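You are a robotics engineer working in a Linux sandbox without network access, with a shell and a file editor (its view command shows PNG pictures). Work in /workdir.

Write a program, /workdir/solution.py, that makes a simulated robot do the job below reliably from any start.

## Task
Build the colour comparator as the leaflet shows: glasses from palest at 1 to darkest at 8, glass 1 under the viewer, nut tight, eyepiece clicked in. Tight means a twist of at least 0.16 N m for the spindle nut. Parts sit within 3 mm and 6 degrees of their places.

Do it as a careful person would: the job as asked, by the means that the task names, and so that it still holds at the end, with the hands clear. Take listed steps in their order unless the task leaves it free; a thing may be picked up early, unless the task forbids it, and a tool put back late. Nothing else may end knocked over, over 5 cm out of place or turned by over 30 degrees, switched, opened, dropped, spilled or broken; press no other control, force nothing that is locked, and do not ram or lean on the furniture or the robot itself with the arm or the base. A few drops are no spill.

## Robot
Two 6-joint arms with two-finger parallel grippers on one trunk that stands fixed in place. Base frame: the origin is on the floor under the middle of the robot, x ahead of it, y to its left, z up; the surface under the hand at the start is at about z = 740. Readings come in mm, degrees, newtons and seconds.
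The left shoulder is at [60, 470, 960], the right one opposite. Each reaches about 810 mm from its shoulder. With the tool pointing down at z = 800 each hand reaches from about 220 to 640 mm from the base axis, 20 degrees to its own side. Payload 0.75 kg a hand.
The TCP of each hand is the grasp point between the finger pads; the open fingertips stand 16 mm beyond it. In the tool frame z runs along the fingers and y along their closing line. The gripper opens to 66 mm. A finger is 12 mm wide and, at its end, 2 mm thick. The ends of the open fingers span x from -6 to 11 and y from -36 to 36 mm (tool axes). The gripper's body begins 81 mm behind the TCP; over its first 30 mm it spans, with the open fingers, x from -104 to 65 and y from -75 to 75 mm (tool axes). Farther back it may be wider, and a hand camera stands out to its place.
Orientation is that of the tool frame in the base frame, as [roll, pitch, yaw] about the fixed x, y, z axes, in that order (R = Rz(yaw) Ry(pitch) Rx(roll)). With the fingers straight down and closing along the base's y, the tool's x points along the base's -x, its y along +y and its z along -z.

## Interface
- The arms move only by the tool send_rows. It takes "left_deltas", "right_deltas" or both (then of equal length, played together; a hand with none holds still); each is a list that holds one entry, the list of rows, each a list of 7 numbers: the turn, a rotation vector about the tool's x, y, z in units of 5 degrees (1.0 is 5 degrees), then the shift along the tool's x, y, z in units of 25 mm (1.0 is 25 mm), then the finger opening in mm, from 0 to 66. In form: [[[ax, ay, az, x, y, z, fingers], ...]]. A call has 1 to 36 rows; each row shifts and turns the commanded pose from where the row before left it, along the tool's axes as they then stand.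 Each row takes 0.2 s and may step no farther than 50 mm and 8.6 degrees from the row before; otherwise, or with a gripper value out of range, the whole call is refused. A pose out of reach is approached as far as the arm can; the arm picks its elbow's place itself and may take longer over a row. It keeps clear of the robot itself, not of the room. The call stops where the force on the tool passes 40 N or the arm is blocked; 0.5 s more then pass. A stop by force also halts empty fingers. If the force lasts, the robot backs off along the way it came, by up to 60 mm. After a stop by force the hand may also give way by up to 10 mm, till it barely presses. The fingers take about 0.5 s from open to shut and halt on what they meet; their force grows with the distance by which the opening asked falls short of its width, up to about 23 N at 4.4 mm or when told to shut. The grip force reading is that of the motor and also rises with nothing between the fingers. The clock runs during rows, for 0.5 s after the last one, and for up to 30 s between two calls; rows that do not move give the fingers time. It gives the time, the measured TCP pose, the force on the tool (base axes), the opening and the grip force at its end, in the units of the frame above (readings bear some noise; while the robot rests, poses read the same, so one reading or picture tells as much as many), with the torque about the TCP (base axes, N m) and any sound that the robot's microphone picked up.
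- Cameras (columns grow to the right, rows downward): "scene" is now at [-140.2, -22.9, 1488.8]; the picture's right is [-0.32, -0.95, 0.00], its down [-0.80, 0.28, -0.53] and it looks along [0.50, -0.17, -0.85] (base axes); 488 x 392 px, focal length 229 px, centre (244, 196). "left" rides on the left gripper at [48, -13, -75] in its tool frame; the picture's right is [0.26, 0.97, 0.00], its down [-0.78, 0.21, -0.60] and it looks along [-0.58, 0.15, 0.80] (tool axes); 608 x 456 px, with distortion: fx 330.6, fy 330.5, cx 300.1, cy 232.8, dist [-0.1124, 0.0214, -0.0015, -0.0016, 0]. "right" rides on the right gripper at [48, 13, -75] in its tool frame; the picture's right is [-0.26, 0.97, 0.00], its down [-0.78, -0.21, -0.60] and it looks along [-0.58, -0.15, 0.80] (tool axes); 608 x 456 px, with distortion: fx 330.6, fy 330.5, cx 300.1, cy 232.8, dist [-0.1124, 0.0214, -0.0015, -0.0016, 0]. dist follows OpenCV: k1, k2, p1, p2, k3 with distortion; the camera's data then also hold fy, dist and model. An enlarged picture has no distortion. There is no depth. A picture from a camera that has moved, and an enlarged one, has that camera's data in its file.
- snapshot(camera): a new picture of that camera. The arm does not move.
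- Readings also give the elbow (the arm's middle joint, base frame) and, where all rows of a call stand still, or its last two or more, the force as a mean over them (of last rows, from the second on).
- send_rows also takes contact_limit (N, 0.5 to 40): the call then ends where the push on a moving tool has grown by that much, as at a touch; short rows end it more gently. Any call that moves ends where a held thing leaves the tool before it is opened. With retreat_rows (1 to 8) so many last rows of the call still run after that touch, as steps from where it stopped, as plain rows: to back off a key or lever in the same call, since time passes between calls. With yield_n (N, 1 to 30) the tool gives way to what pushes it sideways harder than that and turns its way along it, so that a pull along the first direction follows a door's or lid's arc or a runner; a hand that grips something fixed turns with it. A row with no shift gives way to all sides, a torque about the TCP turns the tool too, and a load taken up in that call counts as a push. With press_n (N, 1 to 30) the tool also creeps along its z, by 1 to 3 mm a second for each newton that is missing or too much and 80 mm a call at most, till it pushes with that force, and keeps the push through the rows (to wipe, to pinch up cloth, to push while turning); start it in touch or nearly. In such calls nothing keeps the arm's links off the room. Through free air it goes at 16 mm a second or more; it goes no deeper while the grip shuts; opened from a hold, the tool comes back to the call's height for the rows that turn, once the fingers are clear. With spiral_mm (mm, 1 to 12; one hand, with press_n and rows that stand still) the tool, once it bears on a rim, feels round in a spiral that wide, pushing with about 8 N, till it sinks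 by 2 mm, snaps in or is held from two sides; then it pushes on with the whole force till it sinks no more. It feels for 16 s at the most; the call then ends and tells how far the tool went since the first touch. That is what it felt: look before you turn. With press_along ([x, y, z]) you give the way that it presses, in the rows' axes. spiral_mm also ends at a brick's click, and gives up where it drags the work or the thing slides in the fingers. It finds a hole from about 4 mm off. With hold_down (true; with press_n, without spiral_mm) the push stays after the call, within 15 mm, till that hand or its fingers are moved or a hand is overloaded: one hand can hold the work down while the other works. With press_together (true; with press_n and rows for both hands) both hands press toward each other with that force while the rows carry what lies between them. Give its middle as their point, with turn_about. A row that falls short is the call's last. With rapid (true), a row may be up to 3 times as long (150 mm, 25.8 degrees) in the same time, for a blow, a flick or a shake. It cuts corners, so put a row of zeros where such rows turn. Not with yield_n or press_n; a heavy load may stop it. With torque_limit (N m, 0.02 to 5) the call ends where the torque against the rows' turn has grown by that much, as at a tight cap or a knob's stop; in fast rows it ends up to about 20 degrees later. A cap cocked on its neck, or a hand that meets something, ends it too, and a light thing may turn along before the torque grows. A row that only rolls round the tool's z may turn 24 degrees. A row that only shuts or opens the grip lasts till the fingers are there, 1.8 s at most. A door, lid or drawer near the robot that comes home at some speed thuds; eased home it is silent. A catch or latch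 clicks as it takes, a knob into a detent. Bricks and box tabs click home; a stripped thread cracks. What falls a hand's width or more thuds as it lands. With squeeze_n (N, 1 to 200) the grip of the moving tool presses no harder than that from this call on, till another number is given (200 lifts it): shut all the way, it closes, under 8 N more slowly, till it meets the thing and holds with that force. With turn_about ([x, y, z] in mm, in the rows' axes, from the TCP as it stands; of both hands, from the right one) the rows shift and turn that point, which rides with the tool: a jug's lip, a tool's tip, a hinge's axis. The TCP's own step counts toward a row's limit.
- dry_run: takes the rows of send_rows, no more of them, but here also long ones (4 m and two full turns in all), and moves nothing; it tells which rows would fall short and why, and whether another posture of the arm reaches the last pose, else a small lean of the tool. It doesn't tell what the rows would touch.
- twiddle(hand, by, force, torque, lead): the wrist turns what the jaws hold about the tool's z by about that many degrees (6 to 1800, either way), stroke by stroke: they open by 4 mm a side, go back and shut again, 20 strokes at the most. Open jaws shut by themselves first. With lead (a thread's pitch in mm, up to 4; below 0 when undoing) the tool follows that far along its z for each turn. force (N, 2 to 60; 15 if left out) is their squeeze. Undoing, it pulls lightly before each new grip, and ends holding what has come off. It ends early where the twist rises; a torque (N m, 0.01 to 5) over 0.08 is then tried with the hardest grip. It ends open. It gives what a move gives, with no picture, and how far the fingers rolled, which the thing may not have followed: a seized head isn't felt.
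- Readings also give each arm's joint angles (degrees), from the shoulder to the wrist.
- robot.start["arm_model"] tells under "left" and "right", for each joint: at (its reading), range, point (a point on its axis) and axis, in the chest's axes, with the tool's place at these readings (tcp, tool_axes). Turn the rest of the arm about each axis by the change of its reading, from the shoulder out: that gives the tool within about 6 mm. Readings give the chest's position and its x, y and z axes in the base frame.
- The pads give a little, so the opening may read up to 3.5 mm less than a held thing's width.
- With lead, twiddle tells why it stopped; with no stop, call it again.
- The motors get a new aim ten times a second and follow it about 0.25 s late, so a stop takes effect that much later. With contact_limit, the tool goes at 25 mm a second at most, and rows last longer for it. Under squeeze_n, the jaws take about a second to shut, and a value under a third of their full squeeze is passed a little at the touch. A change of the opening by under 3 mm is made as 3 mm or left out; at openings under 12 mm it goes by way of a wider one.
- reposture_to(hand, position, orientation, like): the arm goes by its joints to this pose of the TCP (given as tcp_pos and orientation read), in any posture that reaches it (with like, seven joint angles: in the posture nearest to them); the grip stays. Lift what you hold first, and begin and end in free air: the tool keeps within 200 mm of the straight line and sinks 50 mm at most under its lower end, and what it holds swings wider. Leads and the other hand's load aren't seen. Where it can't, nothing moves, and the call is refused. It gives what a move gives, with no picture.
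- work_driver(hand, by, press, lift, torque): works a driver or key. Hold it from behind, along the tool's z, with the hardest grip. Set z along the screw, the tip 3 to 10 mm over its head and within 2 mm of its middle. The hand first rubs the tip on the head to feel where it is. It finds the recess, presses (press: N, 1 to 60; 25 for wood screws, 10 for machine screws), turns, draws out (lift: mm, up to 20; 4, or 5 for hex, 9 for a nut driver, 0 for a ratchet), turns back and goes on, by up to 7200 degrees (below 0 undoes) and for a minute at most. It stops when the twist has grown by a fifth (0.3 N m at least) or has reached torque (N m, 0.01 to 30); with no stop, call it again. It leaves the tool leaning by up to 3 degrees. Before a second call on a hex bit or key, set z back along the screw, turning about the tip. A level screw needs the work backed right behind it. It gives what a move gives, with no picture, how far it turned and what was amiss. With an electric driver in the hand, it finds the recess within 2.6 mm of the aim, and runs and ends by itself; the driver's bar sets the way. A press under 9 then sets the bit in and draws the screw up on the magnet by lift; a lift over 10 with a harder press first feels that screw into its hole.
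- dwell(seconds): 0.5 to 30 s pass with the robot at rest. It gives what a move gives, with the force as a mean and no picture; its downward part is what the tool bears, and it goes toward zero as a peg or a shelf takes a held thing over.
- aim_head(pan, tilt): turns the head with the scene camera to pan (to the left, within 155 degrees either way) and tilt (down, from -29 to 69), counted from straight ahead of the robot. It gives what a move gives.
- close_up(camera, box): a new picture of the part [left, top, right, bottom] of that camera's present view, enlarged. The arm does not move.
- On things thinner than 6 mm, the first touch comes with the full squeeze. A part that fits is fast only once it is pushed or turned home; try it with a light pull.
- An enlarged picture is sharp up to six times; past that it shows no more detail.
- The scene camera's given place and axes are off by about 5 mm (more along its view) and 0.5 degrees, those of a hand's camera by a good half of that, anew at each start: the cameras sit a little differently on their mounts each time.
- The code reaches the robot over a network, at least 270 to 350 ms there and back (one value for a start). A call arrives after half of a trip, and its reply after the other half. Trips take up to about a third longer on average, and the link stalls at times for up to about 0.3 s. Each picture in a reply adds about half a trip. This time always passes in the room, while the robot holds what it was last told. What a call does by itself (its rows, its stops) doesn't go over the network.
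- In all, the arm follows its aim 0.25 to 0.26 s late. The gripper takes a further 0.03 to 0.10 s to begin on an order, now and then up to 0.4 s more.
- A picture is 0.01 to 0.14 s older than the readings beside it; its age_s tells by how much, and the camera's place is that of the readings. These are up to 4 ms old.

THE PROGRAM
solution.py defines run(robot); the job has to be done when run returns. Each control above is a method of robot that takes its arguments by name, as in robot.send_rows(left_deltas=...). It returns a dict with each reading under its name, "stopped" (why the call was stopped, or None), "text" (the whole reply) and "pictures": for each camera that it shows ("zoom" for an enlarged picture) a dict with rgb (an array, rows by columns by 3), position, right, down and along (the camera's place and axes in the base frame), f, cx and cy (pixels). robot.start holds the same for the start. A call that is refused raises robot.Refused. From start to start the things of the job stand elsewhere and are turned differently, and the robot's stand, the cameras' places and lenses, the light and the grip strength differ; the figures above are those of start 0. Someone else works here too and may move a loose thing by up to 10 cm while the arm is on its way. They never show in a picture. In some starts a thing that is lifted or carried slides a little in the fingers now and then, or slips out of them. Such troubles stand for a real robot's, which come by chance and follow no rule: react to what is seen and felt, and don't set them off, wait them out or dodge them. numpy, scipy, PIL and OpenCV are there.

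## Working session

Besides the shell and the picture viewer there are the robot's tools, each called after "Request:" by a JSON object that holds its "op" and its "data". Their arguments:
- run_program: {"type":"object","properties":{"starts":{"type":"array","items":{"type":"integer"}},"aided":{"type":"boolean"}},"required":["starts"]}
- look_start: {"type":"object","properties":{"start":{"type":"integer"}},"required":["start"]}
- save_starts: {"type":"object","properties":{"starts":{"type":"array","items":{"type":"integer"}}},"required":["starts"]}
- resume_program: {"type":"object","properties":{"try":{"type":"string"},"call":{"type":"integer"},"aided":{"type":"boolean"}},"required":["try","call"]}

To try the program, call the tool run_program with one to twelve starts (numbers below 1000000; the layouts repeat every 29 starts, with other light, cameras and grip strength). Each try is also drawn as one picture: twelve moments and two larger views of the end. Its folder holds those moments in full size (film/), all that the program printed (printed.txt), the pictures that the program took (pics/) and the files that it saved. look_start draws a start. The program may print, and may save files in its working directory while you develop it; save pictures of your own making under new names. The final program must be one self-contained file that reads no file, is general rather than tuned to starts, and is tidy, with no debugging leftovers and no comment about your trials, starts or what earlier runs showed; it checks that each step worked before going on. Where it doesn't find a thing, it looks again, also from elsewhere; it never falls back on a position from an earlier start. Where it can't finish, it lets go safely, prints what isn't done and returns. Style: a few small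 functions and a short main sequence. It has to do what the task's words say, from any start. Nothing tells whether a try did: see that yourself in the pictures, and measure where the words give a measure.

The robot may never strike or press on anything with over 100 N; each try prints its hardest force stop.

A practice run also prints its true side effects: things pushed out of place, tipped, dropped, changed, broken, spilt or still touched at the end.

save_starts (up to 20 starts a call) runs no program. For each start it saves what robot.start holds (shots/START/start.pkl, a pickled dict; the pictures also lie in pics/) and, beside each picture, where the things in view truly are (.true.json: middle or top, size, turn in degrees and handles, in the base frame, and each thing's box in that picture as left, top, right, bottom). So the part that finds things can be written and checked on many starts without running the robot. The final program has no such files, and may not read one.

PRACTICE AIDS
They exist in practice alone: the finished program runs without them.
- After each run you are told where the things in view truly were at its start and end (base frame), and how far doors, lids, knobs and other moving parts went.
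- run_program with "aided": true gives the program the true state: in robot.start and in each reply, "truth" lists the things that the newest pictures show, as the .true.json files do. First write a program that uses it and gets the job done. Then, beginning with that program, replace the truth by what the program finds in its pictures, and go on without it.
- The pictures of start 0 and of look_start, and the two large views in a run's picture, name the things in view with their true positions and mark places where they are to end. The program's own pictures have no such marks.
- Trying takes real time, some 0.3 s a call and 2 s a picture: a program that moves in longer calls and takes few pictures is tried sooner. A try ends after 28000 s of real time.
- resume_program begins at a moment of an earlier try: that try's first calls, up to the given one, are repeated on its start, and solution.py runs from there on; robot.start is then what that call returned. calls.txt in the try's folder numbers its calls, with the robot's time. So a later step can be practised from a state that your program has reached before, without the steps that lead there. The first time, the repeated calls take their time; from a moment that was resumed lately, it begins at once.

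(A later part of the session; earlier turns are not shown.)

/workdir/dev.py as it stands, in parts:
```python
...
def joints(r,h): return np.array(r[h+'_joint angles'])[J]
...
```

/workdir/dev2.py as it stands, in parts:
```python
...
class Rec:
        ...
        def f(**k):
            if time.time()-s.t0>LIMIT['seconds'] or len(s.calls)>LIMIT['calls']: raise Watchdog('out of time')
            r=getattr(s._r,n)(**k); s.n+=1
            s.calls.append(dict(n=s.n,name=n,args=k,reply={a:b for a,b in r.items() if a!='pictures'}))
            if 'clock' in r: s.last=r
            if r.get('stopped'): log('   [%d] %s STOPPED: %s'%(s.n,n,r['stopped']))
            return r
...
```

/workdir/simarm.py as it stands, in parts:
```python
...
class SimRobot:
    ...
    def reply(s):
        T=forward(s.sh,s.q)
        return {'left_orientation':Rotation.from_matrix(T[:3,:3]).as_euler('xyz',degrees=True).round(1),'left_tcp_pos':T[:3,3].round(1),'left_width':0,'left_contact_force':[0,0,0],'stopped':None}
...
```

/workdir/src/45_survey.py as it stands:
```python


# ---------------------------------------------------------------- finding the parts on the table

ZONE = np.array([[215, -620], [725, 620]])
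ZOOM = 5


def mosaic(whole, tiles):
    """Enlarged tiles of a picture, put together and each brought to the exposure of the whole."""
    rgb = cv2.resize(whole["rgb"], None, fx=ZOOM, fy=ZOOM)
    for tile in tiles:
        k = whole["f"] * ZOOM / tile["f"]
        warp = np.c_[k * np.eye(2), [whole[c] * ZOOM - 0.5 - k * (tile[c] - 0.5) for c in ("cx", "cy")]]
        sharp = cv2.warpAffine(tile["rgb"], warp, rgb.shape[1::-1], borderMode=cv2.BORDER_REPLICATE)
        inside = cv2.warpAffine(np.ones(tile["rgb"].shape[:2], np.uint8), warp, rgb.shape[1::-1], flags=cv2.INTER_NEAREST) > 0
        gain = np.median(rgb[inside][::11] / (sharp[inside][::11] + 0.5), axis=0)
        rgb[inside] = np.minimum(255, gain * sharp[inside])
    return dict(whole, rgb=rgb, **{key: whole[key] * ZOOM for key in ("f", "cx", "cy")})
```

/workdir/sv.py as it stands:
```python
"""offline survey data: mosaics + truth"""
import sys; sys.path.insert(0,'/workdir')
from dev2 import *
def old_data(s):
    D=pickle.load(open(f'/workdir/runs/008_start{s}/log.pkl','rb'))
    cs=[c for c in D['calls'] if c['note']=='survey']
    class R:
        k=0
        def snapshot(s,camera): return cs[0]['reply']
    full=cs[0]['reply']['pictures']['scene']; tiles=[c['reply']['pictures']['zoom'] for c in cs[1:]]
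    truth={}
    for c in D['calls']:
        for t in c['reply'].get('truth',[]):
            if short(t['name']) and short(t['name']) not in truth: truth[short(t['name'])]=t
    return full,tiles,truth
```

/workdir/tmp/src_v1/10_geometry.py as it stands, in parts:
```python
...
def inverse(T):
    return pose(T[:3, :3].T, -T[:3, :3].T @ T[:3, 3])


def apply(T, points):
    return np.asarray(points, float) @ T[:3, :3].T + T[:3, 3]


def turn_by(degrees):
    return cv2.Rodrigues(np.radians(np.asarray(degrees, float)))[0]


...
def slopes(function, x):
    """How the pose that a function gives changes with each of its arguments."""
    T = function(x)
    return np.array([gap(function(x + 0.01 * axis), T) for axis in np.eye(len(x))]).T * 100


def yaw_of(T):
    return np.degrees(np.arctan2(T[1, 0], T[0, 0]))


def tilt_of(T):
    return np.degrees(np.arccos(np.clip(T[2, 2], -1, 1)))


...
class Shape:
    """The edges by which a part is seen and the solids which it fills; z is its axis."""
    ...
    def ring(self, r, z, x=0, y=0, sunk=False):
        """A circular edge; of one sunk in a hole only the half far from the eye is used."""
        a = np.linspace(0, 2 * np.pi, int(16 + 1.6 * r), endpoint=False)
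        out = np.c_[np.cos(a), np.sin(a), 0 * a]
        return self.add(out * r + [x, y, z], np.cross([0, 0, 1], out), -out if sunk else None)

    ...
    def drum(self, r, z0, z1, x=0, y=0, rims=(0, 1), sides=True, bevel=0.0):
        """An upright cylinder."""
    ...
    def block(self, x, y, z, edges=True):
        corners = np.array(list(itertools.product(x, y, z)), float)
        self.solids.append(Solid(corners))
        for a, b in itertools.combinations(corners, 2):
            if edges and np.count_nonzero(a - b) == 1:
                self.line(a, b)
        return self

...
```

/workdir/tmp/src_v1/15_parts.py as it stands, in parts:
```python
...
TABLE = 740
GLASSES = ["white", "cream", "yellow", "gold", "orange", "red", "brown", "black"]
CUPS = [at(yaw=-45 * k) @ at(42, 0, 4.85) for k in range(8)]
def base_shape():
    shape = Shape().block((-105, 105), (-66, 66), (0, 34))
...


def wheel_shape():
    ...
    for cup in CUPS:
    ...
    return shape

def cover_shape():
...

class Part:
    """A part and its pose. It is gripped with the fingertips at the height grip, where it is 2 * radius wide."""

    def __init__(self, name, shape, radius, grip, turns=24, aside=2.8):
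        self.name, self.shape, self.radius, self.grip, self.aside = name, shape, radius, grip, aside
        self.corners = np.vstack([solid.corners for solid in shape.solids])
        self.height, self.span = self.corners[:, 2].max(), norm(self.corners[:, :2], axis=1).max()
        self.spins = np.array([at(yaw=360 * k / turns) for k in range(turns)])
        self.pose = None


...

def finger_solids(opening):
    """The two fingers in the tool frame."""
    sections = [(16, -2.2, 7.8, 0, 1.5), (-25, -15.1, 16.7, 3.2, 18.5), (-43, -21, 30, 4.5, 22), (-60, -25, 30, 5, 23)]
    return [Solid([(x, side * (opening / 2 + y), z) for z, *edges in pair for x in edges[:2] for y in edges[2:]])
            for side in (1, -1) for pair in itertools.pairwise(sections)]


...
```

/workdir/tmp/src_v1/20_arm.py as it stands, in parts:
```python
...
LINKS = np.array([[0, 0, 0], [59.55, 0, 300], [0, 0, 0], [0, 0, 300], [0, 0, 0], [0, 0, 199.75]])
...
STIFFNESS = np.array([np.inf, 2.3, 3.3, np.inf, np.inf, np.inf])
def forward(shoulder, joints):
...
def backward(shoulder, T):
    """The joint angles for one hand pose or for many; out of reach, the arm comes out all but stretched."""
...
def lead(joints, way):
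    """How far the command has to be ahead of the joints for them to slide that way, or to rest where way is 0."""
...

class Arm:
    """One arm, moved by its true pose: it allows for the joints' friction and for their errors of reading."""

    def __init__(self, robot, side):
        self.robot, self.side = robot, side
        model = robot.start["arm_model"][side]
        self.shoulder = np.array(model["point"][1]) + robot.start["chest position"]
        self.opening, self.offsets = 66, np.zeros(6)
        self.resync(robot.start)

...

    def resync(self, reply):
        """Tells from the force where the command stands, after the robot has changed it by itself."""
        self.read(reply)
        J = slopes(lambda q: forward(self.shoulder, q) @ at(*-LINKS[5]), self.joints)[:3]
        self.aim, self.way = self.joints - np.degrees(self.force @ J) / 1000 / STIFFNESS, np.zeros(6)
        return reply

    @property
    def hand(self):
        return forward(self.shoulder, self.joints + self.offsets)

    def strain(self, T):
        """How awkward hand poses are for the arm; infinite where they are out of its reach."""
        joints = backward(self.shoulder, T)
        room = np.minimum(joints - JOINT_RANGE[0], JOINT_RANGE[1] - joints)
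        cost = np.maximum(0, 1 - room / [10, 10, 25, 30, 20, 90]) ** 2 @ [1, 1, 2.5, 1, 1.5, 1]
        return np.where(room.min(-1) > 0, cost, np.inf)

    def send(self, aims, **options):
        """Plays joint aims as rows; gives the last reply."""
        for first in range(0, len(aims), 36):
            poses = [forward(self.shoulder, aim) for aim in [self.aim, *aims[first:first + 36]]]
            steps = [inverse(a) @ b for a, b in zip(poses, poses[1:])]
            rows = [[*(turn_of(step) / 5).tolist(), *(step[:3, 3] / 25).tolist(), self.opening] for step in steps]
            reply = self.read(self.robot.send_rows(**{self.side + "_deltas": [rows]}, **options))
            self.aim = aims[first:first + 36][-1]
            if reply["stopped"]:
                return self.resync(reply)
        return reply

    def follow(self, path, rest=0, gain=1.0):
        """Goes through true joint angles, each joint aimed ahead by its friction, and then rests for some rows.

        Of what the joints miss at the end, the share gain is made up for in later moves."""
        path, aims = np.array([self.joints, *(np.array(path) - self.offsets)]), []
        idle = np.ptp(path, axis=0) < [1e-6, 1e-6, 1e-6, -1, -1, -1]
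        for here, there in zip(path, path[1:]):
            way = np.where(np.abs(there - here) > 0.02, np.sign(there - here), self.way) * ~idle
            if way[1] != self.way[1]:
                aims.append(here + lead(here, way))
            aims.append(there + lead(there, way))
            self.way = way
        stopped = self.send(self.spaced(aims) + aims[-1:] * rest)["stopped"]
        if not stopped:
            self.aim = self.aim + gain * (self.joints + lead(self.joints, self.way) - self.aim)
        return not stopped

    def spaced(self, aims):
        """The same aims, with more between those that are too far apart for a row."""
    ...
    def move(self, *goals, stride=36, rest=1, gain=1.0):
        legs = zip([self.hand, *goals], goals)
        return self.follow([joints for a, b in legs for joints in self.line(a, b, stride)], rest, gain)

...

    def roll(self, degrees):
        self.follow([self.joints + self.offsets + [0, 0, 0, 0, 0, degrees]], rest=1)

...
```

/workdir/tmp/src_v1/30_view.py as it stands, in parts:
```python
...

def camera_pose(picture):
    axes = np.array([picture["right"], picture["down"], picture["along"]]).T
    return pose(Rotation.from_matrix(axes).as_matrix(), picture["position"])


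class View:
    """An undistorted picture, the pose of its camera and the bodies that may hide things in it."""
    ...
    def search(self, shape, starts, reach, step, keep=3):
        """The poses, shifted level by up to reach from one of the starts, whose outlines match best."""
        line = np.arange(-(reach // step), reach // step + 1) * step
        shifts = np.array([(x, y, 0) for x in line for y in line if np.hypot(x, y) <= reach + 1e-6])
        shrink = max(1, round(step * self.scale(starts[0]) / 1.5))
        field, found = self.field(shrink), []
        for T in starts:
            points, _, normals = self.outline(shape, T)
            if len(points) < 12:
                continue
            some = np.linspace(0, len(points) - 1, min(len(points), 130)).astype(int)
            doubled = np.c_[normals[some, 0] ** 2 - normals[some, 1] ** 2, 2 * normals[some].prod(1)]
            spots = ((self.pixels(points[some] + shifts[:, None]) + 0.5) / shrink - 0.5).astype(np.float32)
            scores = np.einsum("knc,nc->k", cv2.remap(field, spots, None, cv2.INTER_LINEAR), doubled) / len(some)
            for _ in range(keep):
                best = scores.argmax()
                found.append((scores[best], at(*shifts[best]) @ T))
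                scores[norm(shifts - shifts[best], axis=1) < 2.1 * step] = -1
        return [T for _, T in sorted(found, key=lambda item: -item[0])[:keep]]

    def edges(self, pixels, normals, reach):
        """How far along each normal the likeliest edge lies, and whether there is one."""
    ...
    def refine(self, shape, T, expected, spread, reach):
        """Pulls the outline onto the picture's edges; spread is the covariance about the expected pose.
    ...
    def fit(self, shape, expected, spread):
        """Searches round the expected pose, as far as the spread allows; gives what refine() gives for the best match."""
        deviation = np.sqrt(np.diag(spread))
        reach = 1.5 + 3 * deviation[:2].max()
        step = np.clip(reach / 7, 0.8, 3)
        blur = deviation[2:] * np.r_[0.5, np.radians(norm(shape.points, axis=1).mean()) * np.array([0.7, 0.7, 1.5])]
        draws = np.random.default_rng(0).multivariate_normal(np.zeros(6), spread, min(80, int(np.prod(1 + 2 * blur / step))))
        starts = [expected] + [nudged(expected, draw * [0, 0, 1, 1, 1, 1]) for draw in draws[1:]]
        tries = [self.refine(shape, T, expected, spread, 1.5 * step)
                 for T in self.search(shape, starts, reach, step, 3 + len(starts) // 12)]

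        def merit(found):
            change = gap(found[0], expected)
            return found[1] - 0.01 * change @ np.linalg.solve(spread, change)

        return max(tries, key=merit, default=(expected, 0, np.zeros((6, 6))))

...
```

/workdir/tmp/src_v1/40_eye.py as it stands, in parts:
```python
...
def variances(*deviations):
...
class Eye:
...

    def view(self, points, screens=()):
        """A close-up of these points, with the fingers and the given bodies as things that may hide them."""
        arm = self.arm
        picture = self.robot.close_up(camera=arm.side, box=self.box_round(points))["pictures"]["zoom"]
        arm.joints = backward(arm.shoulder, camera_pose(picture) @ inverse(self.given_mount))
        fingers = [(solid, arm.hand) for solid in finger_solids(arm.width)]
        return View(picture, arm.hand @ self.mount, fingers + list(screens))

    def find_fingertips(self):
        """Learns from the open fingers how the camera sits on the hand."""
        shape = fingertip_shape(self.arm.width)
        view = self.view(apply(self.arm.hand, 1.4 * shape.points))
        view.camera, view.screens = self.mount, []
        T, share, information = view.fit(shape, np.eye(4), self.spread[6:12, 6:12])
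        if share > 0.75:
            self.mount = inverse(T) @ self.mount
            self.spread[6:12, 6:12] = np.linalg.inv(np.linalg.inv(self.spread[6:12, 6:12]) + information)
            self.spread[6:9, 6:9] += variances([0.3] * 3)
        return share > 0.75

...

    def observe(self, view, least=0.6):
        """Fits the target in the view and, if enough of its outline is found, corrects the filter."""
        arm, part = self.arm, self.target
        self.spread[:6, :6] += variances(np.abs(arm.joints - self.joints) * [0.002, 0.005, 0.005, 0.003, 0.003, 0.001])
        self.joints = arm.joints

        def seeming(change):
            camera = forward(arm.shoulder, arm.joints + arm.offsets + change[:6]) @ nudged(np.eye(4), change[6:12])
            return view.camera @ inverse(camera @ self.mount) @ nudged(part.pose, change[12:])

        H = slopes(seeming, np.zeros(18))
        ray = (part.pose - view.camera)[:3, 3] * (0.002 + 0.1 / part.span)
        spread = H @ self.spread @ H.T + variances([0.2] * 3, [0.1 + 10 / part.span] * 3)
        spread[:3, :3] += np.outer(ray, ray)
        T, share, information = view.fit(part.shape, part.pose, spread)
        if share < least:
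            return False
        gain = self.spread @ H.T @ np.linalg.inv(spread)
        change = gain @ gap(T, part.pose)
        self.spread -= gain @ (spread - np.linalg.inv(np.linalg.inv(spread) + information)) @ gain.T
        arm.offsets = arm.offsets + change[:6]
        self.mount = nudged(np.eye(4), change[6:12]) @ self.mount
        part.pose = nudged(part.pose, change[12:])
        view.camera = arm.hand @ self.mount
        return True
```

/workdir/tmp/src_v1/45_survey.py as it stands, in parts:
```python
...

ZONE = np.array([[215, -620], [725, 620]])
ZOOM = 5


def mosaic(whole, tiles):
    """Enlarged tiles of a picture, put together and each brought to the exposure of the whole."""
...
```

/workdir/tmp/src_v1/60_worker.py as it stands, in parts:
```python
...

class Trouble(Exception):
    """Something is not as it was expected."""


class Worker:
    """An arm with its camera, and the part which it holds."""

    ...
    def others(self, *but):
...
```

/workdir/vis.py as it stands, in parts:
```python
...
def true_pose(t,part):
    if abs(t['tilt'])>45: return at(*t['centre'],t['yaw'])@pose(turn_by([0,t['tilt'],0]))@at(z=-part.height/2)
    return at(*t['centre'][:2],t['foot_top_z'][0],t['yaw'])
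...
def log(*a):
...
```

```bash
cd /workdir && python - <<'E'
import re
s=open('src/15_parts.py').read()
a=s.index('class Part:'); b=s.index('def finger_solids')
s=s[:a]+'''def round_shapes():
    return {"filter": Shape().drum(15, 0, 13, bevel=0.8),
            "nut": Shape().drum(13.8, 3.7, 15).drum(8.6, 0, 3.7, sides=False, rims=[0]).ring(4.85, 15),
            "cell": Shape().drum(16.3, 0, 68.5, rims=[0]).drum(16.5, 68.5, 73.5).ring(15, 75),
            "shield": Shape().drum(20.5, 0, 70).ring(18, 70),
            "eyepiece": Shape().drum(10.9, 0.6, 10.6, rims=[0]).drum(13.8, 10.6, 32.8, rims=[0]).drum(15, 32.8, 41),
            **{name: Shape().drum(10, 0, 14, bevel=0.8) for name in GLASSES}}


# By part: half its width where it is gripped and the fingertips' height there; what it sits on, where, and how deep.
FITTING = {"base": (12, 37, None, None, 0),
           "filter": (15, 5.5, "base", at(2, 0, 30), 4),
           "wheel": (12, 8, "base", at(-40, 0, 44), 44),
           **{name: (10, 6.5, "wheel", cup, 5.75) for name, cup in zip(GLASSES, CUPS)},
           "cover": (13, 6, "base", at(-40, 0, 64), 24),
           "nut": (14, 5.5, "base", at(-40, 0, 88), 1),
           "cell": (16.5, 58, "base", at(52, 0, 22.7), 11.3),
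           "shield": (20.5, 52, "base", at(52, 0, 34.7), 63),
           "viewer": (26, 11, "base", at(42.5, 0, 95), 9.7),
           "eyepiece": (14, 19, "viewer", at(-6.5, 0, 15.4), 10.6)}


class Part:
    """A part and its pose; once it is mounted, it keeps its place on its anchor."""

    def __init__(self, name, shape, parts):
        self.name, self.shape = name, shape
        self.radius, self.grip, anchor, self.seat, self.depth = FITTING[name]
        self.anchor, self.mounted, self.place = parts.get(anchor), False, None
        self.corners = np.vstack([solid.corners for solid in shape.solids])
        self.height, self.span = self.corners[:, 2].max(), norm(self.corners[:, :2], axis=1).max()
        self.spins = np.array([at(yaw=yaw) for yaw in range(0, 360, 360 if name == "viewer" else 15)])

    @property
    def pose(self):
        return self.anchor.pose @ self.place if self.mounted else self.place

    @pose.setter
    def pose(self, T):
        if self.mounted:
            self.place = self.place @ at(yaw=yaw_of(inverse(self.pose) @ T))
            self.anchor.pose = T @ inverse(self.place)
        else:
            self.place = T

    def settle(self, T):
        """Records the part as sitting on its seat, turned as in T."""
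        self.mounted, self.place = True, self.seat @ at(yaw=yaw_of(inverse(self.anchor.pose @ self.seat) @ T))

    def resting(self, yaw=0, tilt=0):
        """The pose of the part when it rests on the table with its middle over the origin."""
        T = at(yaw=yaw) @ pose(turn_by([0, tilt, 0])) @ at(z=-self.height / 2)
        return at(z=TABLE - apply(T, self.corners)[:, 2].min()) @ T

    def bodies(self):
        return [(solid, self.pose) for solid in self.shape.solids]


def make_parts():
    viewer = Shape().block((-55.5, 55.5), (-25.8, 25.8), (0, 26)).ring(12.3, 26, -6.5)
    shapes = dict(round_shapes(), base=base_shape(), wheel=wheel_shape(), cover=cover_shape(), viewer=viewer)
    parts = {}
    for name in FITTING:
        parts[name] = Part(name, shapes[name], parts)
    return parts


'''+s[b:]
open('src/15_parts.py','w').write(s)

s=open('src/20_arm.py').read()
s=s.replace('''class Arm:
''','''class Trouble(Exception):
    """Something is not as it was expected."""


class Arm:
''')
a=s.index('        self.resync(robot.start)'); b=s.index('    @property\n    def hand')
s=s[:a]+'''        self.read(robot.start)
        self.aim, self.way = self.joints, np.zeros(6)

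    def read(self, reply):
        turn = Rotation.from_euler("xyz", reply[self.side + "_orientation"], degrees=True).as_matrix()
        self.joints = backward(self.shoulder, pose(turn, reply[self.side + "_tcp_pos"]))
        self.width, self.force = reply[self.side + "_width"], np.array(reply[self.side + "_contact_force"])
        self.twist = reply[self.side + "_moment"][2]
        return reply

'''+s[b:]
s=s.replace('''        cost = np.maximum(0, 1 - room / [10, 10, 25, 30, 20, 90]) ** 2 @ [1, 1, 2.5, 1, 1.5, 1]
        return np.where(room.min(-1) > 0, cost, np.inf)
''','''        cost = np.maximum(0, 1 - room / [10, 10, 25, 30, 20, 90]) ** 2 @ [1, 1, 2.5, 1, 1.5, 1]
        return np.where(room.min(-1) > 0, cost + np.abs(joints[..., 5]) / 1000, np.inf)

    def off_body(self, points):
        return points[:, 0].min() > 165 and norm(points[:, :2] - self.shoulder[:2], axis=1).min() > 140
''')
s=s.replace('''            if reply["stopped"]:
                return self.resync(reply)
        return reply
''','''            if reply["stopped"]:
                self.aim, self.way = self.joints, np.zeros(6)
                if "torque" not in reply["stopped"]:
                    raise Trouble(reply["stopped"])
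                break
        return reply
''')
s=s.replace('''        stopped = self.send(self.spaced(aims) + aims[-1:] * rest)["stopped"]
        if not stopped:
            self.aim = self.aim + gain * (self.joints + lead(self.joints, self.way) - self.aim)
        return not stopped
''','''        self.send(self.spaced(aims) + aims[-1:] * rest)
        self.aim = self.aim + gain * np.clip(self.joints + lead(self.joints, self.way) - self.aim, -2, 2)
''')
s=s.replace('return self.follow([joints for a, b in legs','self.follow([joints for a, b in legs')
a=s.index('    def roll(self');
s=s[:a]+'''    def wiggle(self, radius):
        """Takes the fingertips round a small circle with the wrist alone."""
        J = slopes(lambda q: forward(self.shoulder, q), self.joints + self.offsets)[:2, 3:5]
        circle = [radius * np.array([np.cos(a), np.sin(a)]) for a in np.radians(np.arange(0, 361, 40))]
        self.send([self.aim + np.r_[0, 0, 0, np.linalg.lstsq(J, spot, rcond=0.2)[0], 0] for spot in circle] + [self.aim])

    def roll_to(self, angle, **options):
        """Turns the last joint alone; tells whether it went all the way."""
        return not self.send(self.spaced([np.r_[self.aim[:5], angle]]), **options)["stopped"]

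    def bear(self, newtons):
        """Bears straight down with about that force, or lets up; gives the reply."""
        wrist = slopes(lambda q: forward(self.shoulder, q) @ at(*-LINKS[5]), self.joints)[:3]
        tip = slopes(lambda q: forward(self.shoulder, q), self.joints + self.offsets)[:3]
        self.aim = self.aim + (self.joints - np.degrees(self.force @ wrist) / 1000 / STIFFNESS - self.aim) * [0, 1, 1, 0, 0, 0]
        self.way = np.array([0, 1, 1, 0, 0, 0]) * (newtons > 0)
        load = lead(self.joints, self.way) - np.degrees(newtons * tip[2]) / 1000 / STIFFNESS
        return self.send(list(np.linspace(self.aim, self.joints + load, 3 + newtons // 6)[1:]))

    def grip(self, opening):
        self.opening = float(opening)
        self.send([self.aim])
'''
open('src/20_arm.py','w').write(s)

s=open('src/40_eye.py').read()
s=s.replace('def view(self, points, screens=()):\n        """A close-up of these points, with the fingers and the given bodies as things that may hide them."""','def view(self, points):\n        """A close-up of these points."""')
s=s.replace('''        fingers = [(solid, arm.hand) for solid in finger_solids(arm.width)]
        return View(picture, arm.hand @ self.mount, fingers + list(screens))
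''','''        return View(picture, arm.hand @ self.mount)
''')
s=s.replace('view.camera, view.screens = self.mount, []','view.camera = self.mount')
s=s.replace('def observe(self, view, least=0.6):','def observe(self, view):').replace('if share < least:','if share < FOUND:')
open('src/40_eye.py','w').write(s)
s=open('src/30_view.py').read()
s=s.replace('''def camera_pose(picture):''','''FOUND = 0.52  # the share of a part's outline that has to lie on edges


def camera_pose(picture):''')
open('src/30_view.py','w').write(s)

s=open('src/45_survey.py').read()
s=s.replace('''ZONE = np.array([[215, -620], [725, 620]])
ZOOM = 5
''','''ZOOM, PITCH = 5, 2.5
ZONE = np.stack(np.meshgrid(np.arange(225, 730, PITCH), np.arange(-625, 626, PITCH), TABLE, indexing="ij"), -1)[:, :, 0]

# By part, in the order of search: its colour as a multiple of the table's, and the height and size of that patch.
LOOKS = {"base": ((1.71, 1.35, 1.01), 34, 45), "wheel": ((1.05, 0.9, 0.78), 6, 30), "viewer": ((0.6, 0.89, 0.78), 24, 20),
         "cell": ((2.07, 1.73, 1.45), 73, 9), "shield": ((0.33, 0.29, 0.27), 35, 16), "cover": ((0.62, 0.56, 0.52), 9, 7),
         "eyepiece": ((0.43, 0.37, 0.32), 25, 9), "nut": ((1.57, 1.04, 0.33), 13, 8), "filter": ((0.45, 0.56, 1.04), 11, 8),
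         "white": ((1.98, 1.64, 1.38), 12, 4), "cream": ((1.95, 1.51, 0.9), 12, 4), "yellow": ((1.91, 1.38, 0.26), 12, 4),
         "gold": ((1.57, 0.92, 0.28), 12, 4), "orange": ((1.71, 0.55, 0.29), 12, 4), "red": ((1.23, 0.34, 0.3), 12, 4),
         "brown": ((0.68, 0.38, 0.31), 12, 4), "black": ((0.42, 0.35, 0.31), 12, 4)}
''')
s+='''

def overview(robot):
    """A sharp picture of the whole table from the head."""
    whole = robot.snapshot(camera="scene")["pictures"]["scene"]
    size = np.array(whole["rgb"].shape[1::-1])
    tile, pixels = size // ZOOM, View(whole, camera_pose(whole)).pixels(ZONE[::10, ::10] + [0, 0, 20]).reshape(-1, 2)
    low, high = (pixels.min(0) - 4).clip(0, size), (pixels.max(0) + 4).clip(0, size)
    starts = [np.linspace(a, b - side, 1 + int((b - a) / side)).round() for a, b, side in zip(low, high, tile)]
    boxes = [np.r_[corner, corner + tile].astype(int).tolist() for corner in itertools.product(*starts)]
    return mosaic(whole, [robot.close_up(camera="scene", box=box)["pictures"]["zoom"] for box in boxes])


class Survey:
    """A view of the table, in which loose parts are sought by their colours and then told by their edges."""

    def __init__(self, view, bodies):
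        self.view, self.free = view, np.ones(view.rgb.shape[:2], np.float32)
        self.rule_out(bodies)
        spots = view.pixels(ZONE[::3, ::3]).astype(np.float32)
        self.table = np.median(cv2.remap(view.rgb, spots, None, 0)[cv2.remap(self.free, spots, None, 0) > 0], axis=0)

    def rule_out(self, bodies):
        self.view.screens += bodies
        for solid, T in bodies:
            pixels = self.view.pixels(apply(T, solid.corners)).clip(-9999, 9999).round().astype(np.int32)
            cv2.fillConvexPoly(self.free, cv2.convexHull(pixels), 0)

    def hunches(self, name, height):
        """The places on the table where a patch of the part's colour shows at that height, and how clearly."""
        colour, _, size = LOOKS[name]
        spots = self.view.pixels(ZONE + [0, 0, height]).astype(np.float32)
        misfit = (cv2.remap(self.view.rgb, spots, None, cv2.INTER_LINEAR) / self.table - colour) / np.polyval([0.1, 0.06], colour)
        like = np.exp(-0.5 * np.sum(misfit ** 2, axis=2)) * cv2.remap(self.free, spots, None, 0)
        like = cv2.GaussianBlur(like, (0, 0), 0.7 * size / PITCH)
        for _ in range(4):
            best = np.unravel_index(like.argmax(), like.shape)
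            if like[best] > 0.1:
                yield like[best], ZONE[best]
            like[norm(ZONE - ZONE[best], axis=2) < 15 + 2 * size] = 0

    def find(self, part):
        """The part's pose, or None."""
        _, height, size = LOOKS[part.name]
        yaws = {"base": range(0, 360, 6), "viewer": range(0, 360, 8), "wheel": range(0, 45, 5)}.get(part.name, [0])
        stances = [[part.resting(yaw) for yaw in yaws]]
        if part.span < 25:
            stances.append([part.resting(yaw, 88) for yaw in range(0, 360, 15)])
        found = []
        for poses in stances:
            patches = [apply(T, [0, 0, height]) for T in poses]
            for clarity, spot in self.hunches(part.name, patches[0][2] - TABLE):
                starts = [at(*(spot - patch)[:2]) @ T for T, patch in zip(poses, patches)]
                found += [(share + 0.3 * clarity - tilt_of(T) / 1000, share, T) for T, share in self.matches(part, starts, size)]
        _, share, T = max(found, key=lambda item: item[0], default=(0, 0, None))
        log("   find", part.name, np.round(sorted([f[:2] for f in found])[::-1][:4], 2).tolist())
        return T if share > FOUND else None

    def matches(self, part, starts, size):
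        """The poses near these starts which fit best, each also tried end for end."""
        step, spread = 1.2 + size / 15, variances(8, 8, 0.2, 0.3, 0.3, 10)
        for T in self.view.search(part.shape, starts, 6 + size, step, keep=2):
            middle = at(*apply(T, [0, 0, part.height / 2]))
            for twin in [T, middle @ at(yaw=180) @ inverse(middle) @ T][:len(starts)]:
                yield self.view.refine(part.shape, twin, twin, spread, 2 * step)[:2]

    def place(self, parts):
        """Gives their poses to those of the parts that are found; gives the others."""
        missing = []
        for part in sorted(parts, key=lambda part: list(LOOKS).index(part.name)):
            T = self.find(part)
            if T is None:
                missing.append(part)
            else:
                part.pose = T
                self.rule_out(part.bodies())
        return missing
'''
open('src/45_survey.py','w').write(s)
s=open('vis.py').read()
s=s.replace("return at(*t['centre'],t['yaw'])@pose","return at(*t['centre'],t['yaw']+180)@pose")
open('vis.py','w').write(s)
E
cat > tmp/a.py <<'E'
from sv import *
import vis,time
lines=[]
vis.log=lambda *a: lines.append(a)
for s in range(12):
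    m,truth=pickle.load(open(f'tmp/mos{s}.pkl','rb')); P=make_parts(); t0=time.time(); lines.clear()
    v=View(m,camera_pose(m)); miss=Survey(v,[]).place(P.values()); t1=time.time()-t0
    E={n:gap(p.pose,true_pose(truth[n],p)) for n,p in P.items() if p.pose is not None}
    mid={n:apply(p.pose,[0,0,p.height/2])-truth[n]['centre'] for n,p in P.items() if p.pose is not None}
    b=mid['base']; worst=max((norm((e-b)[:2]),n) for n,e in mid.items())
    ax={n:np.degrees(np.arccos(np.clip(p.pose[:3,2]@true_pose(truth[n],p)[:3,2],-1,1))) for n,p in P.items() if p.pose is not None}
    print(s,'%.1fs'%t1,'miss',[p.name for p in miss],'base',b[:2],E['base'][5].round(1),'viewer',E['viewer'][5].round(1),'worst %.1f %s'%worst,'axis %.1f'%max(ax.values()),'minshare',min((l[2][0][1],l[1]) for l in lines if l[2]))
    if s in(2,10):
        for l in lines: print(*l)
E
python - < tmp/a.py
```

```text
0 7.7s miss ['wheel', 'cover'] base [17.35  3.97] 0.3 viewer 0.0 worst 962.6 eyepiece axis 158.8 minshare (0.21, 'cover')
1 9.4s miss ['wheel', 'eyepiece'] base [14.11  2.9 ] 0.2 viewer 0.6 worst 3.6 cover axis 0.8 minshare (0.29, 'wheel')
2 8.9s miss ['wheel', 'cover', 'eyepiece'] base [-9.08 -5.11] 0.2 viewer -0.4 worst 12.0 shield axis 88.0 minshare (0.21, 'cover')
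   find base [[0.82, 0.6], [0.81, 0.6], [0.78, 0.57], [0.76, 0.54]]
   find wheel [[0.35, 0.24], [0.33, 0.23], [0.33, 0.22], [0.33, 0.22]]
   find viewer [[0.9, 0.64], [0.89, 0.63], [0.86, 0.62], [0.86, 0.6]]
   find cell [[0.96, 0.7], [0.94, 0.68], [0.75, 0.62], [0.71, 0.48]]
   find shield [[0.85, 0.71], [0.79, 0.65], [0.73, 0.51], [0.7, 0.48]]
   find cover [[0.4, 0.21], [0.36, 0.17], [0.33, 0.15], [0.31, 0.13]]
   find eyepiece [[0.58, 0.44], [0.57, 0.31], [0.56, 0.31], [0.56, 0.44]]
   find nut [[0.84, 0.68], [0.72, 0.58], [0.62, 0.58], [0.62, 0.48]]
   find filter [[1.07, 0.81], [1.07, 0.81], [0.81, 0.63], [0.79, 0.62]]
   find white [[1.17, 0.89], [1.17, 0.89], [1.01, 0.81], [1.01, 0.81]]
   find cream [[1.18, 0.9], [1.18, 0.9], [1.0, 0.81], [0.98, 0.79]]
   find yellow [[1.09, 0.81], [1.09, 0.81], [0.82, 0.63], [0.82, 0.63]]
   find gold [[1.07, 0.78], [1.02, 0.73], [0.88, 0.68], [0.78, 0.57]]
   find orange [[1.07, 0.8], [1.05, 0.78], [0.91, 0.72], [0.9, 0.72]]
   find red [[1.12, 0.83], [1.12, 0.83], [0.97, 0.77], [0.95, 0.75]]
   find brown [[1.08, 0.79], [1.06, 0.77], [0.94, 0.74], [0.93, 0.73]]
   find black [[1.12, 0.83], [1.09, 0.8], [0.97, 0.77], [0.96, 0.76]]
3 9.3s miss ['wheel', 'cover'] base [5.38 5.11] 1.0 viewer 0.2 worst 343.3 white axis 88.0 minshare (0.13, 'cover')
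4 9.2s miss ['wheel', 'cover', 'eyepiece'] base [-4.32 12.4 ] 0.0 viewer 0.5 worst 2.0 filter axis 0.4 minshare (0.24, 'wheel')
5 8.8s miss ['wheel', 'cover', 'eyepiece', 'black'] base [ 4.4  -4.32] 0.5 viewer 0.2 worst 5.4 white axis 0.7 minshare (0.1, 'cover')
6 10.9s miss ['cover', 'eyepiece'] base [6.29 1.37] -0.2 viewer 0.5 worst 2.8 white axis 0.4 minshare (0.27, 'cover')
7 8.9s miss ['wheel', 'cover', 'eyepiece'] base [-6.34 -5.12] 0.2 viewer 0.4 worst 520.3 white axis 88.0 minshare (0.2, 'cover')
8 10.0s miss ['cover'] base [ 6.17 11.5 ] 0.5 viewer -0.3 worst 2.2 eyepiece axis 1.0 minshare (0.15, 'cover')
9 9.8s miss ['wheel'] base [16.52  1.25] -0.3 viewer 179.8 worst 6.0 cell axis 0.9 minshare (0.11, 'wheel')
10 8.0s miss ['wheel', 'cover', 'eyepiece'] base [8.82 1.93] -0.1 viewer -0.4 worst 2.4 orange axis 0.5 minshare (0.21, 'cover')
   find base [[1.02, 0.8], [1.02, 0.8], [0.75, 0.53], [0.73, 0.51]]
   find wheel [[0.47, 0.35], [0.46, 0.34], [0.39, 0.27], [0.38, 0.26]]
   find viewer [[1.11, 0.85], [1.11, 0.85], [1.11, 0.84], [1.1, 0.84]]
   find cell [[0.91, 0.65], [0.91, 0.65], [0.6, 0.43], [0.56, 0.39]]
   find shield [[0.98, 0.74], [0.96, 0.72], [0.86, 0.7], [0.85, 0.69]]
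   find cover [[0.47, 0.21], [0.47, 0.21], [0.47, 0.2], [0.45, 0.22]]
   find eyepiece [[0.66, 0.41], [0.59, 0.36], [0.58, 0.35], [0.57, 0.32]]
   find nut [[1.0, 0.82], [0.99, 0.81], [0.64, 0.49], [0.6, 0.51]]
   find filter [[1.16, 0.88], [1.16, 0.88], [0.78, 0.59], [0.78, 0.58]]
   find white [[1.14, 0.86], [1.14, 0.86], [0.98, 0.79], [0.98, 0.78]]
   find cream [[1.15, 0.89], [1.15, 0.89], [0.93, 0.75], [0.92, 0.74]]
   find yellow [[1.04, 0.85], [1.03, 0.84], [0.87, 0.77], [0.87, 0.76]]
   find gold [[1.15, 0.86], [1.14, 0.85], [0.98, 0.78], [0.94, 0.74]]
   find orange [[1.18, 0.9], [1.17, 0.89], [0.98, 0.78], [0.97, 0.77]]
   find red [[1.16, 0.88], [1.16, 0.88], [0.98, 0.79], [0.98, 0.79]]
   find brown [[1.14, 0.87], [1.14, 0.87], [0.97, 0.78], [0.97, 0.78]]
   find black [[1.19, 0.91], [1.19, 0.91], [0.69, 0.41], [0.64, 0.36]]
11 9.2s miss ['wheel', 'eyepiece'] base [-7.57 -3.93] 0.3 viewer -0.7 worst 517.9 white axis 0.9 minshare (0.19, 'wheel')
```

```bash
cd /workdir && python - <<'E'
s=open('src/15_parts.py').read()
s=s.replace('.ring(12.3, 26, -6.5)','.ring(12.3, 26, -6.5).ring(11.2, 25.8, -6.5)')
open('src/15_parts.py','w').write(s)
s=open('src/30_view.py').read()
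s=s.replace('"""The poses, shifted level by up to reach from one of the starts, whose outlines match best."""','"""The scores and poses, shifted level by up to reach from one of the starts, whose outlines match best."""')
s=s.replace("return [T for _, T in sorted(found, key=lambda item: -item[0])[:keep]]","return sorted(found, key=lambda item: -item[0])[:keep]")
s=s.replace("for T in self.search(shape, starts, reach, step, 3","for _, T in self.search(shape, starts, reach, step, 3")
open('src/30_view.py','w').write(s)
s=open('src/45_survey.py').read()
a=s.index('    def hunches'); b=s.index('    def place(')
s=s[:a]+'''    def hunches(self, name, height):
        """The places on the table where a patch of the part's colour shows at that height, and how clearly."""
        colour, _, size = LOOKS[name]
        spots = self.view.pixels(ZONE + [0, 0, height]).astype(np.float32)
        misfit = np.log((cv2.remap(self.view.rgb, spots, None, cv2.INTER_LINEAR) / self.table + 0.3) / np.add(colour, 0.3))
        like = np.exp(-misfit.mean(2) ** 2 / 0.08 - misfit.var(2) / 0.004) * cv2.remap(self.free, spots, None, 0)
        like = cv2.GaussianBlur(like, (0, 0), 0.7 * size / PITCH)
        for _ in range(8):
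            best = np.unravel_index(like.argmax(), like.shape)
            if like[best] > 0.15:
                yield like[best], ZONE[best]
            cv2.circle(like, np.array(best[::-1]).tolist(), int((12 + 2 * size) / PITCH), 0, -1)

    def match(self, part, stances):
        """The merit and the pose of the best fit of the part in one of these stances, also turned end for end."""
        _, height, size = LOOKS[part.name]
        step, patches, rough = 1.2 + size / 15, [apply(T, [0, 0, height]) for T in stances], []
        for clarity, spot in self.hunches(part.name, patches[0][2] - TABLE):
            starts = [at(*(spot - patch)[:2]) @ T for T, patch in zip(stances, patches)]
            rough += [(score + 0.3 * clarity, clarity, T) for score, T in self.view.search(part.shape, starts, 8 + size, step, 2)]
        found = [(0, None)]
        for _, clarity, T in sorted(rough, key=lambda item: -item[0])[:3]:
            middle = at(*apply(T, [0, 0, part.height / 2]))
            for twin in [T, middle @ at(yaw=180) @ inverse(middle) @ T][:len(stances)]:
                fit, share, _ = self.view.refine(part.shape, twin, twin, variances(8, 8, 0.2, 0.3, 0.3, 10), 2 * step)
                found.append(((share + 0.2 * clarity) * (share > FOUND), fit))
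                log("      ", part.name, "%.2f %.2f" % (share, clarity), fit[:3, 3], round(tilt_of(fit)), round(yaw_of(fit)))
        return max(found, key=lambda item: item[0])

    def find(self, part):
        """The part's pose, upright or lying, or None."""
        yaws = {"base": range(0, 360, 6), "viewer": range(0, 360, 8), "wheel": range(0, 45, 5)}.get(part.name, [0])
        merit, T = self.match(part, [part.resting(yaw) for yaw in yaws])
        if part.span < 25 and merit < 0.95:
            rival, lying = self.match(part, [part.resting(yaw, 88) for yaw in range(0, 360, 15)])
            merit, T = (rival, lying) if rival > merit + 0.06 else (merit, T)
        log("   find", part.name, round(merit, 2))
        return T

'''+s[b:]
s=s.replace('"wheel": ((1.05, 0.9, 0.78), 6, 30)','"wheel": ((1.2, 1.01, 0.88), 6, 30)')
open('src/45_survey.py','w').write(s)
E
cat > svtest.py <<'E'
from sv import *
import vis,time
lines=[]
vis.log=lambda *a: lines.append(a)
def check(s,m,truth,show=()):
    P=make_parts(); t0=time.time(); lines.clear()
    v=View(m,camera_pose(m)); miss=Survey(v,[]).place(P.values()); t1=time.time()-t0
    P={n:p for n,p in P.items() if p.pose is not None and n in truth}
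    E={n:gap(p.pose,true_pose(truth[n],p)) for n,p in P.items()}
    mid={n:apply(p.pose,[0,0,p.height/2])-truth[n]['centre'] for n,p in P.items()}
    b=mid['base']; err={n:norm((e-b)[:2]) for n,e in mid.items()}
    ax={n:np.degrees(np.arccos(np.clip(p.pose[:3,2]@true_pose(truth[n],p)[:3,2],-1,1))) for n,p in P.items()}
    bad=[n for n in P if err[n]>9 or ax[n]>12 or (n in('base','viewer') and abs(E[n][5])>6)]+[p.name for p in miss]
    print(s,'%.1fs'%t1,'bad',bad,'worst %.1f'%max(err.values()),'axis %.1f'%max(ax.values()),'low',sorted((float(l[2]),l[1]) for l in lines if 'find' in l[0])[:3])
    for l in lines:
        if l[1] in bad[:2] or l[1] in show: print(*l, truth[l[1]]['centre'] if 'find' in l[0] else '')
if __name__=='__main__':
    for s in range(12): check(s,*pickle.load(open(f'tmp/mos{s}.pkl','rb')))
E
python svtest.py | head -120
```

```text
0 6.5s bad ['wheel', 'cover', 'eyepiece'] worst 5.2 axis 1.0 low [(0.0, 'cover'), (0.0, 'eyepiece'), (0.0, 'wheel')]
       wheel 0.11 0.96 [292.53 555.84 740.  ] 0 27 
       wheel 0.08 0.96 [291.49 556.05 740.  ] 0 -153 
       wheel 0.13 0.96 [280.49 555.44 740.  ] 0 36 
       wheel 0.12 0.96 [280.54 555.46 740.  ] 0 -144 
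       wheel 0.15 0.94 [386.31 643.05 740.  ] 0 3 
       wheel 0.14 0.94 [386.18 643.47 740.  ] 0 -177 
   find wheel 0 [576.0, 189.0, 750.0]
       cover 0.18 0.84 [221.39 116.6  738.9 ] 0 0 
       cover 0.20 0.84 [222.06 115.45 738.9 ] 0 0 
       cover 0.21 0.85 [220.07 -53.8  738.9 ] 0 0 
   find cover 0 [515.0, -495.0, 748.0]
1 7.8s bad [] worst 3.6 axis 1.2 low [(0.9, 'base'), (0.9, 'cell'), (0.94, 'nut')]
2 6.5s bad ['shield', 'wheel', 'cover', 'eyepiece'] worst 12.0 axis 88.0 low [(0.0, 'cover'), (0.0, 'eyepiece'), (0.0, 'wheel')]
       wheel 0.20 0.97 [651.19 658.14 740.  ] 0 21 
       wheel 0.19 0.97 [651.33 658.9  740.  ] 0 -159 
       wheel 0.25 0.99 [385.94 658.39 740.  ] 0 18 
       wheel 0.27 0.99 [385.74 658.25 740.  ] 0 -162 
       wheel 0.24 0.99 [358.89 654.62 740.  ] 0 23 
       wheel 0.24 0.99 [358.85 655.1  740.  ] 0 -158 
   find wheel 0 [649.0, 115.0, 750.0]
       shield 0.51 0.76 [ 432.1  -285.09  739.99] 0 0 
       shield 0.48 0.76 [ 428.42 -282.84  740.  ] 0 0 
       shield 0.36 0.76 [566.05 623.6  740.  ] 0 0 
       shield 0.65 0.76 [ 407.49 -273.65  760.49] 88 -26 
       shield 0.41 0.76 [ 473.26 -306.66  760.48] 88 153 
       shield 0.37 0.76 [ 473.38 -306.59  760.48] 88 153 
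       shield 0.71 0.76 [ 407.16 -274.68  760.48] 88 -25 
       shield 0.21 0.71 [592.09 578.66 760.49] 88 136 
       shield 0.38 0.71 [539.68 625.45 760.49] 88 -43 
   find shield 0.86 [436.0, -283.0, 775.0]
3 7.2s bad ['white'] worst 347.5 axis 88.0 low [(0.88, 'cell'), (0.94, 'base'), (0.97, 'nut')]
       white 0.31 0.94 [694.78 100.74 739.2 ] 0 0 
       white 0.30 0.94 [692.58 100.57 739.2 ] 0 0 
       white 0.20 0.94 [709.64 123.98 739.2 ] 0 0 
       white 0.88 0.95 [710.64   6.12 749.97] 88 90 
       white 0.84 0.95 [710.54  19.97 749.97] 88 -91 
       white 0.70 0.94 [400.12 188.99 749.97] 88 20 
       white 0.80 0.94 [413.24 193.73 749.97] 88 -160 
       white 0.84 0.94 [681.07   5.98 749.96] 88 90 
       white 0.75 0.94 [681.64  19.87 749.96] 88 -91 
   find white 1.07 [407.0, 186.0, 747.0]
4 8.2s bad ['cover', 'eyepiece'] worst 2.4 axis 0.4 low [(0.0, 'cover'), (0.0, 'eyepiece'), (0.88, 'viewer')]
       cover 0.25 0.74 [ 246.25 -611.08  738.9 ] 0 0 
       cover 0.22 0.74 [ 248.13 -613.75  738.9 ] 0 0 
       cover 0.23 0.78 [ 237.81 -579.94  738.9 ] 0 0 
   find cover 0 [580.0, -333.0, 748.0]
       eyepiece 0.39 0.86 [ 542.23 -626.61  739.4 ] 0 0 
       eyepiece 0.39 0.86 [ 543.03 -635.09  739.4 ] 0 0 
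       eyepiece 0.26 0.79 [ 212.71 -408.07  739.4 ] 0 0 
       eyepiece 0.28 0.82 [224.47 528.23 753.85] 88 92 
       eyepiece 0.32 0.82 [223.92 567.65 753.85] 88 -91 
       eyepiece 0.40 0.80 [220.62 586.34 753.85] 88 88 
       eyepiece 0.35 0.80 [220.46 625.34 753.85] 88 -88 
       eyepiece 0.40 0.82 [220.69 572.2  753.85] 88 -87 
       eyepiece 0.35 0.82 [220.71 528.99 753.85] 88 88 
   find eyepiece 0 [391.0, -242.0, 760.0]
5 5.6s bad ['wheel', 'cover'] worst 5.4 axis 1.4 low [(0.0, 'cover'), (0.0, 'wheel'), (0.74, 'cell')]
       wheel 0.06 0.97 [337.1  598.08 740.  ] 0 1 
       wheel 0.05 0.97 [337.1  597.91 740.  ] 0 -179 
       wheel 0.03 0.97 [349.02 592.35 740.  ] 0 11 
       wheel 0.04 0.97 [349.2  589.81 740.  ] 0 -167 
       wheel 0.03 0.95 [581.25 595.18 740.  ] 0 39 
       wheel 0.04 0.95 [577.09 593.73 740.  ] 0 -140 
   find wheel 0 [573.0, 197.0, 750.0]
       cover 0.10 0.94 [275.03 -54.65 738.9 ] 0 0 
       cover 0.09 0.94 [275.64 -49.13 738.9 ] 0 0 
       cover 0.13 0.95 [ 275.94 -111.08  738.9 ] 0 0 
   find cover 0 [523.0, -356.0, 748.0]
6 6.4s bad ['shield', 'wheel', 'cover'] worst 311.3 axis 88.0 low [(0.0, 'cover'), (0.0, 'wheel'), (0.71, 'shield')]
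       wheel 0.04 0.95 [311.29 596.38 740.  ] 0 28 
       wheel 0.05 0.95 [310.72 596.42 740.  ] 0 -155 
       wheel 0.05 0.95 [308.39 595.98 740.  ] 0 25 
       wheel 0.05 0.95 [309.19 595.91 740.  ] 0 -155 
       wheel 0.05 0.92 [625.59 602.44 740.  ] 0 43 
       wheel 0.04 0.92 [623.67 601.33 740.  ] 0 -137 
   find wheel 0 [447.0, 161.0, 750.0]
       shield 0.27 0.71 [205.87 367.47 740.  ] 0 0 
       shield 0.20 0.71 [242.25 379.66 740.  ] 0 0 
       shield 0.23 0.68 [240.74 407.52 740.  ] 0 0 
       shield 0.44 0.64 [ 446.6  -331.33  760.48] 88 -31 
       shield 0.51 0.64 [ 506.36 -365.25  760.49] 88 152 
       shield 0.51 0.64 [ 506.36 -365.25  760.49] 88 152 
       shield 0.44 0.64 [ 446.6  -331.33  760.48] 88 -31 
       shield 0.60 0.52 [ 224.93 -503.3   760.5 ] 88 -92 
       shield 0.51 0.52 [ 224.26 -572.    760.5 ] 88 90 
   find shield 0.71 [459.0, -343.0, 775.0]
7 7.0s bad ['white', 'wheel', 'cover'] worst 589.9 axis 88.0 low [(0.0, 'cover'), (0.0, 'wheel'), (0.71, 'cell')]
       wheel 0.13 0.94 [563.04 654.96 740.  ] 0 7 
       wheel 0.12 0.94 [562.48 655.27 740.  ] 0 -174 
       wheel 0.05 0.96 [290.98 627.51 740.  ] 0 23 
       wheel 0.06 0.96 [290.98 627.44 740.  ] 0 -157 
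       wheel 0.05 0.96 [290.96 627.54 740.  ] 0 23 
       wheel 0.06 0.96 [290.95 627.49 740.  ] 0 -157 
   find wheel 0 [551.0, 270.0, 750.0]
       white 0.55 0.92 [665.05   7.62 739.2 ] 0 0 
       white 0.51 0.92 [682.83 -38.07 739.2 ] 0 0 
       white 0.55 0.91 [683.91 -59.86 739.2 ] 0 0 
       white 0.55 0.90 [ 684.5  -158.24  749.97] 88 83 
       white 0.67 0.90 [ 686.9  -144.87  749.97] 88 -96 
       white 0.50 0.90 [ 682.29 -158.02  749.97] 88 83 
       white 0.60 0.90 [ 684.22 -144.61  749.97] 88 -96 
       white 0.60 0.87 [692.73 -66.04 749.96] 88 89 
       white 0.72 0.87 [692.84 -52.02 749.96] 88 -90 
   find white 0.9 [350.0, 422.0, 747.0]
8 5.7s bad ['wheel', 'cover'] worst 2.2 axis 1.0 low [(0.0, 'cover'), (0.0, 'wheel'), (0.91, 'nut')]
       wheel 0.18 0.99 [432.63 653.3  740.  ] 0 8 
       wheel 0.21 0.99 [432.6  653.41 740.  ] 0 -172 
       wheel 0.07 0.99 [358.51 651.78 740.  ] 0 32 
       wheel 0.07 0.99 [358.68 651.93 740.  ] 0 -148 
       wheel 0.16 0.99 [434.48 647.29 740.  ] 0 17 
       wheel 0.16 0.99 [435.16 648.09 740.01] 0 -163 
   find wheel 0 [643.0, 95.0, 750.0]
       cover 0.19 0.89 [277.64 487.14 738.9 ] 0 0 
       cover 0.19 0.89 [278.71 488.43 738.9 ] 0 0 
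       cover 0.17 0.93 [280.94 -82.61 738.9 ] 0 0 
   find cover 0 [576.0, -387.0, 748.0]
9 8.3s bad ['cover'] worst 6.0 axis 1.0 low [(0.0, 'cover'), (0.71, 'cell'), (0.84, 'shield')]
       cover 0.15 0.79 [ 265.4  -613.24  738.9 ] 0 0 
       cover 0.21 0.79 [ 261.47 -614.51  738.9 ] 0 0 
```

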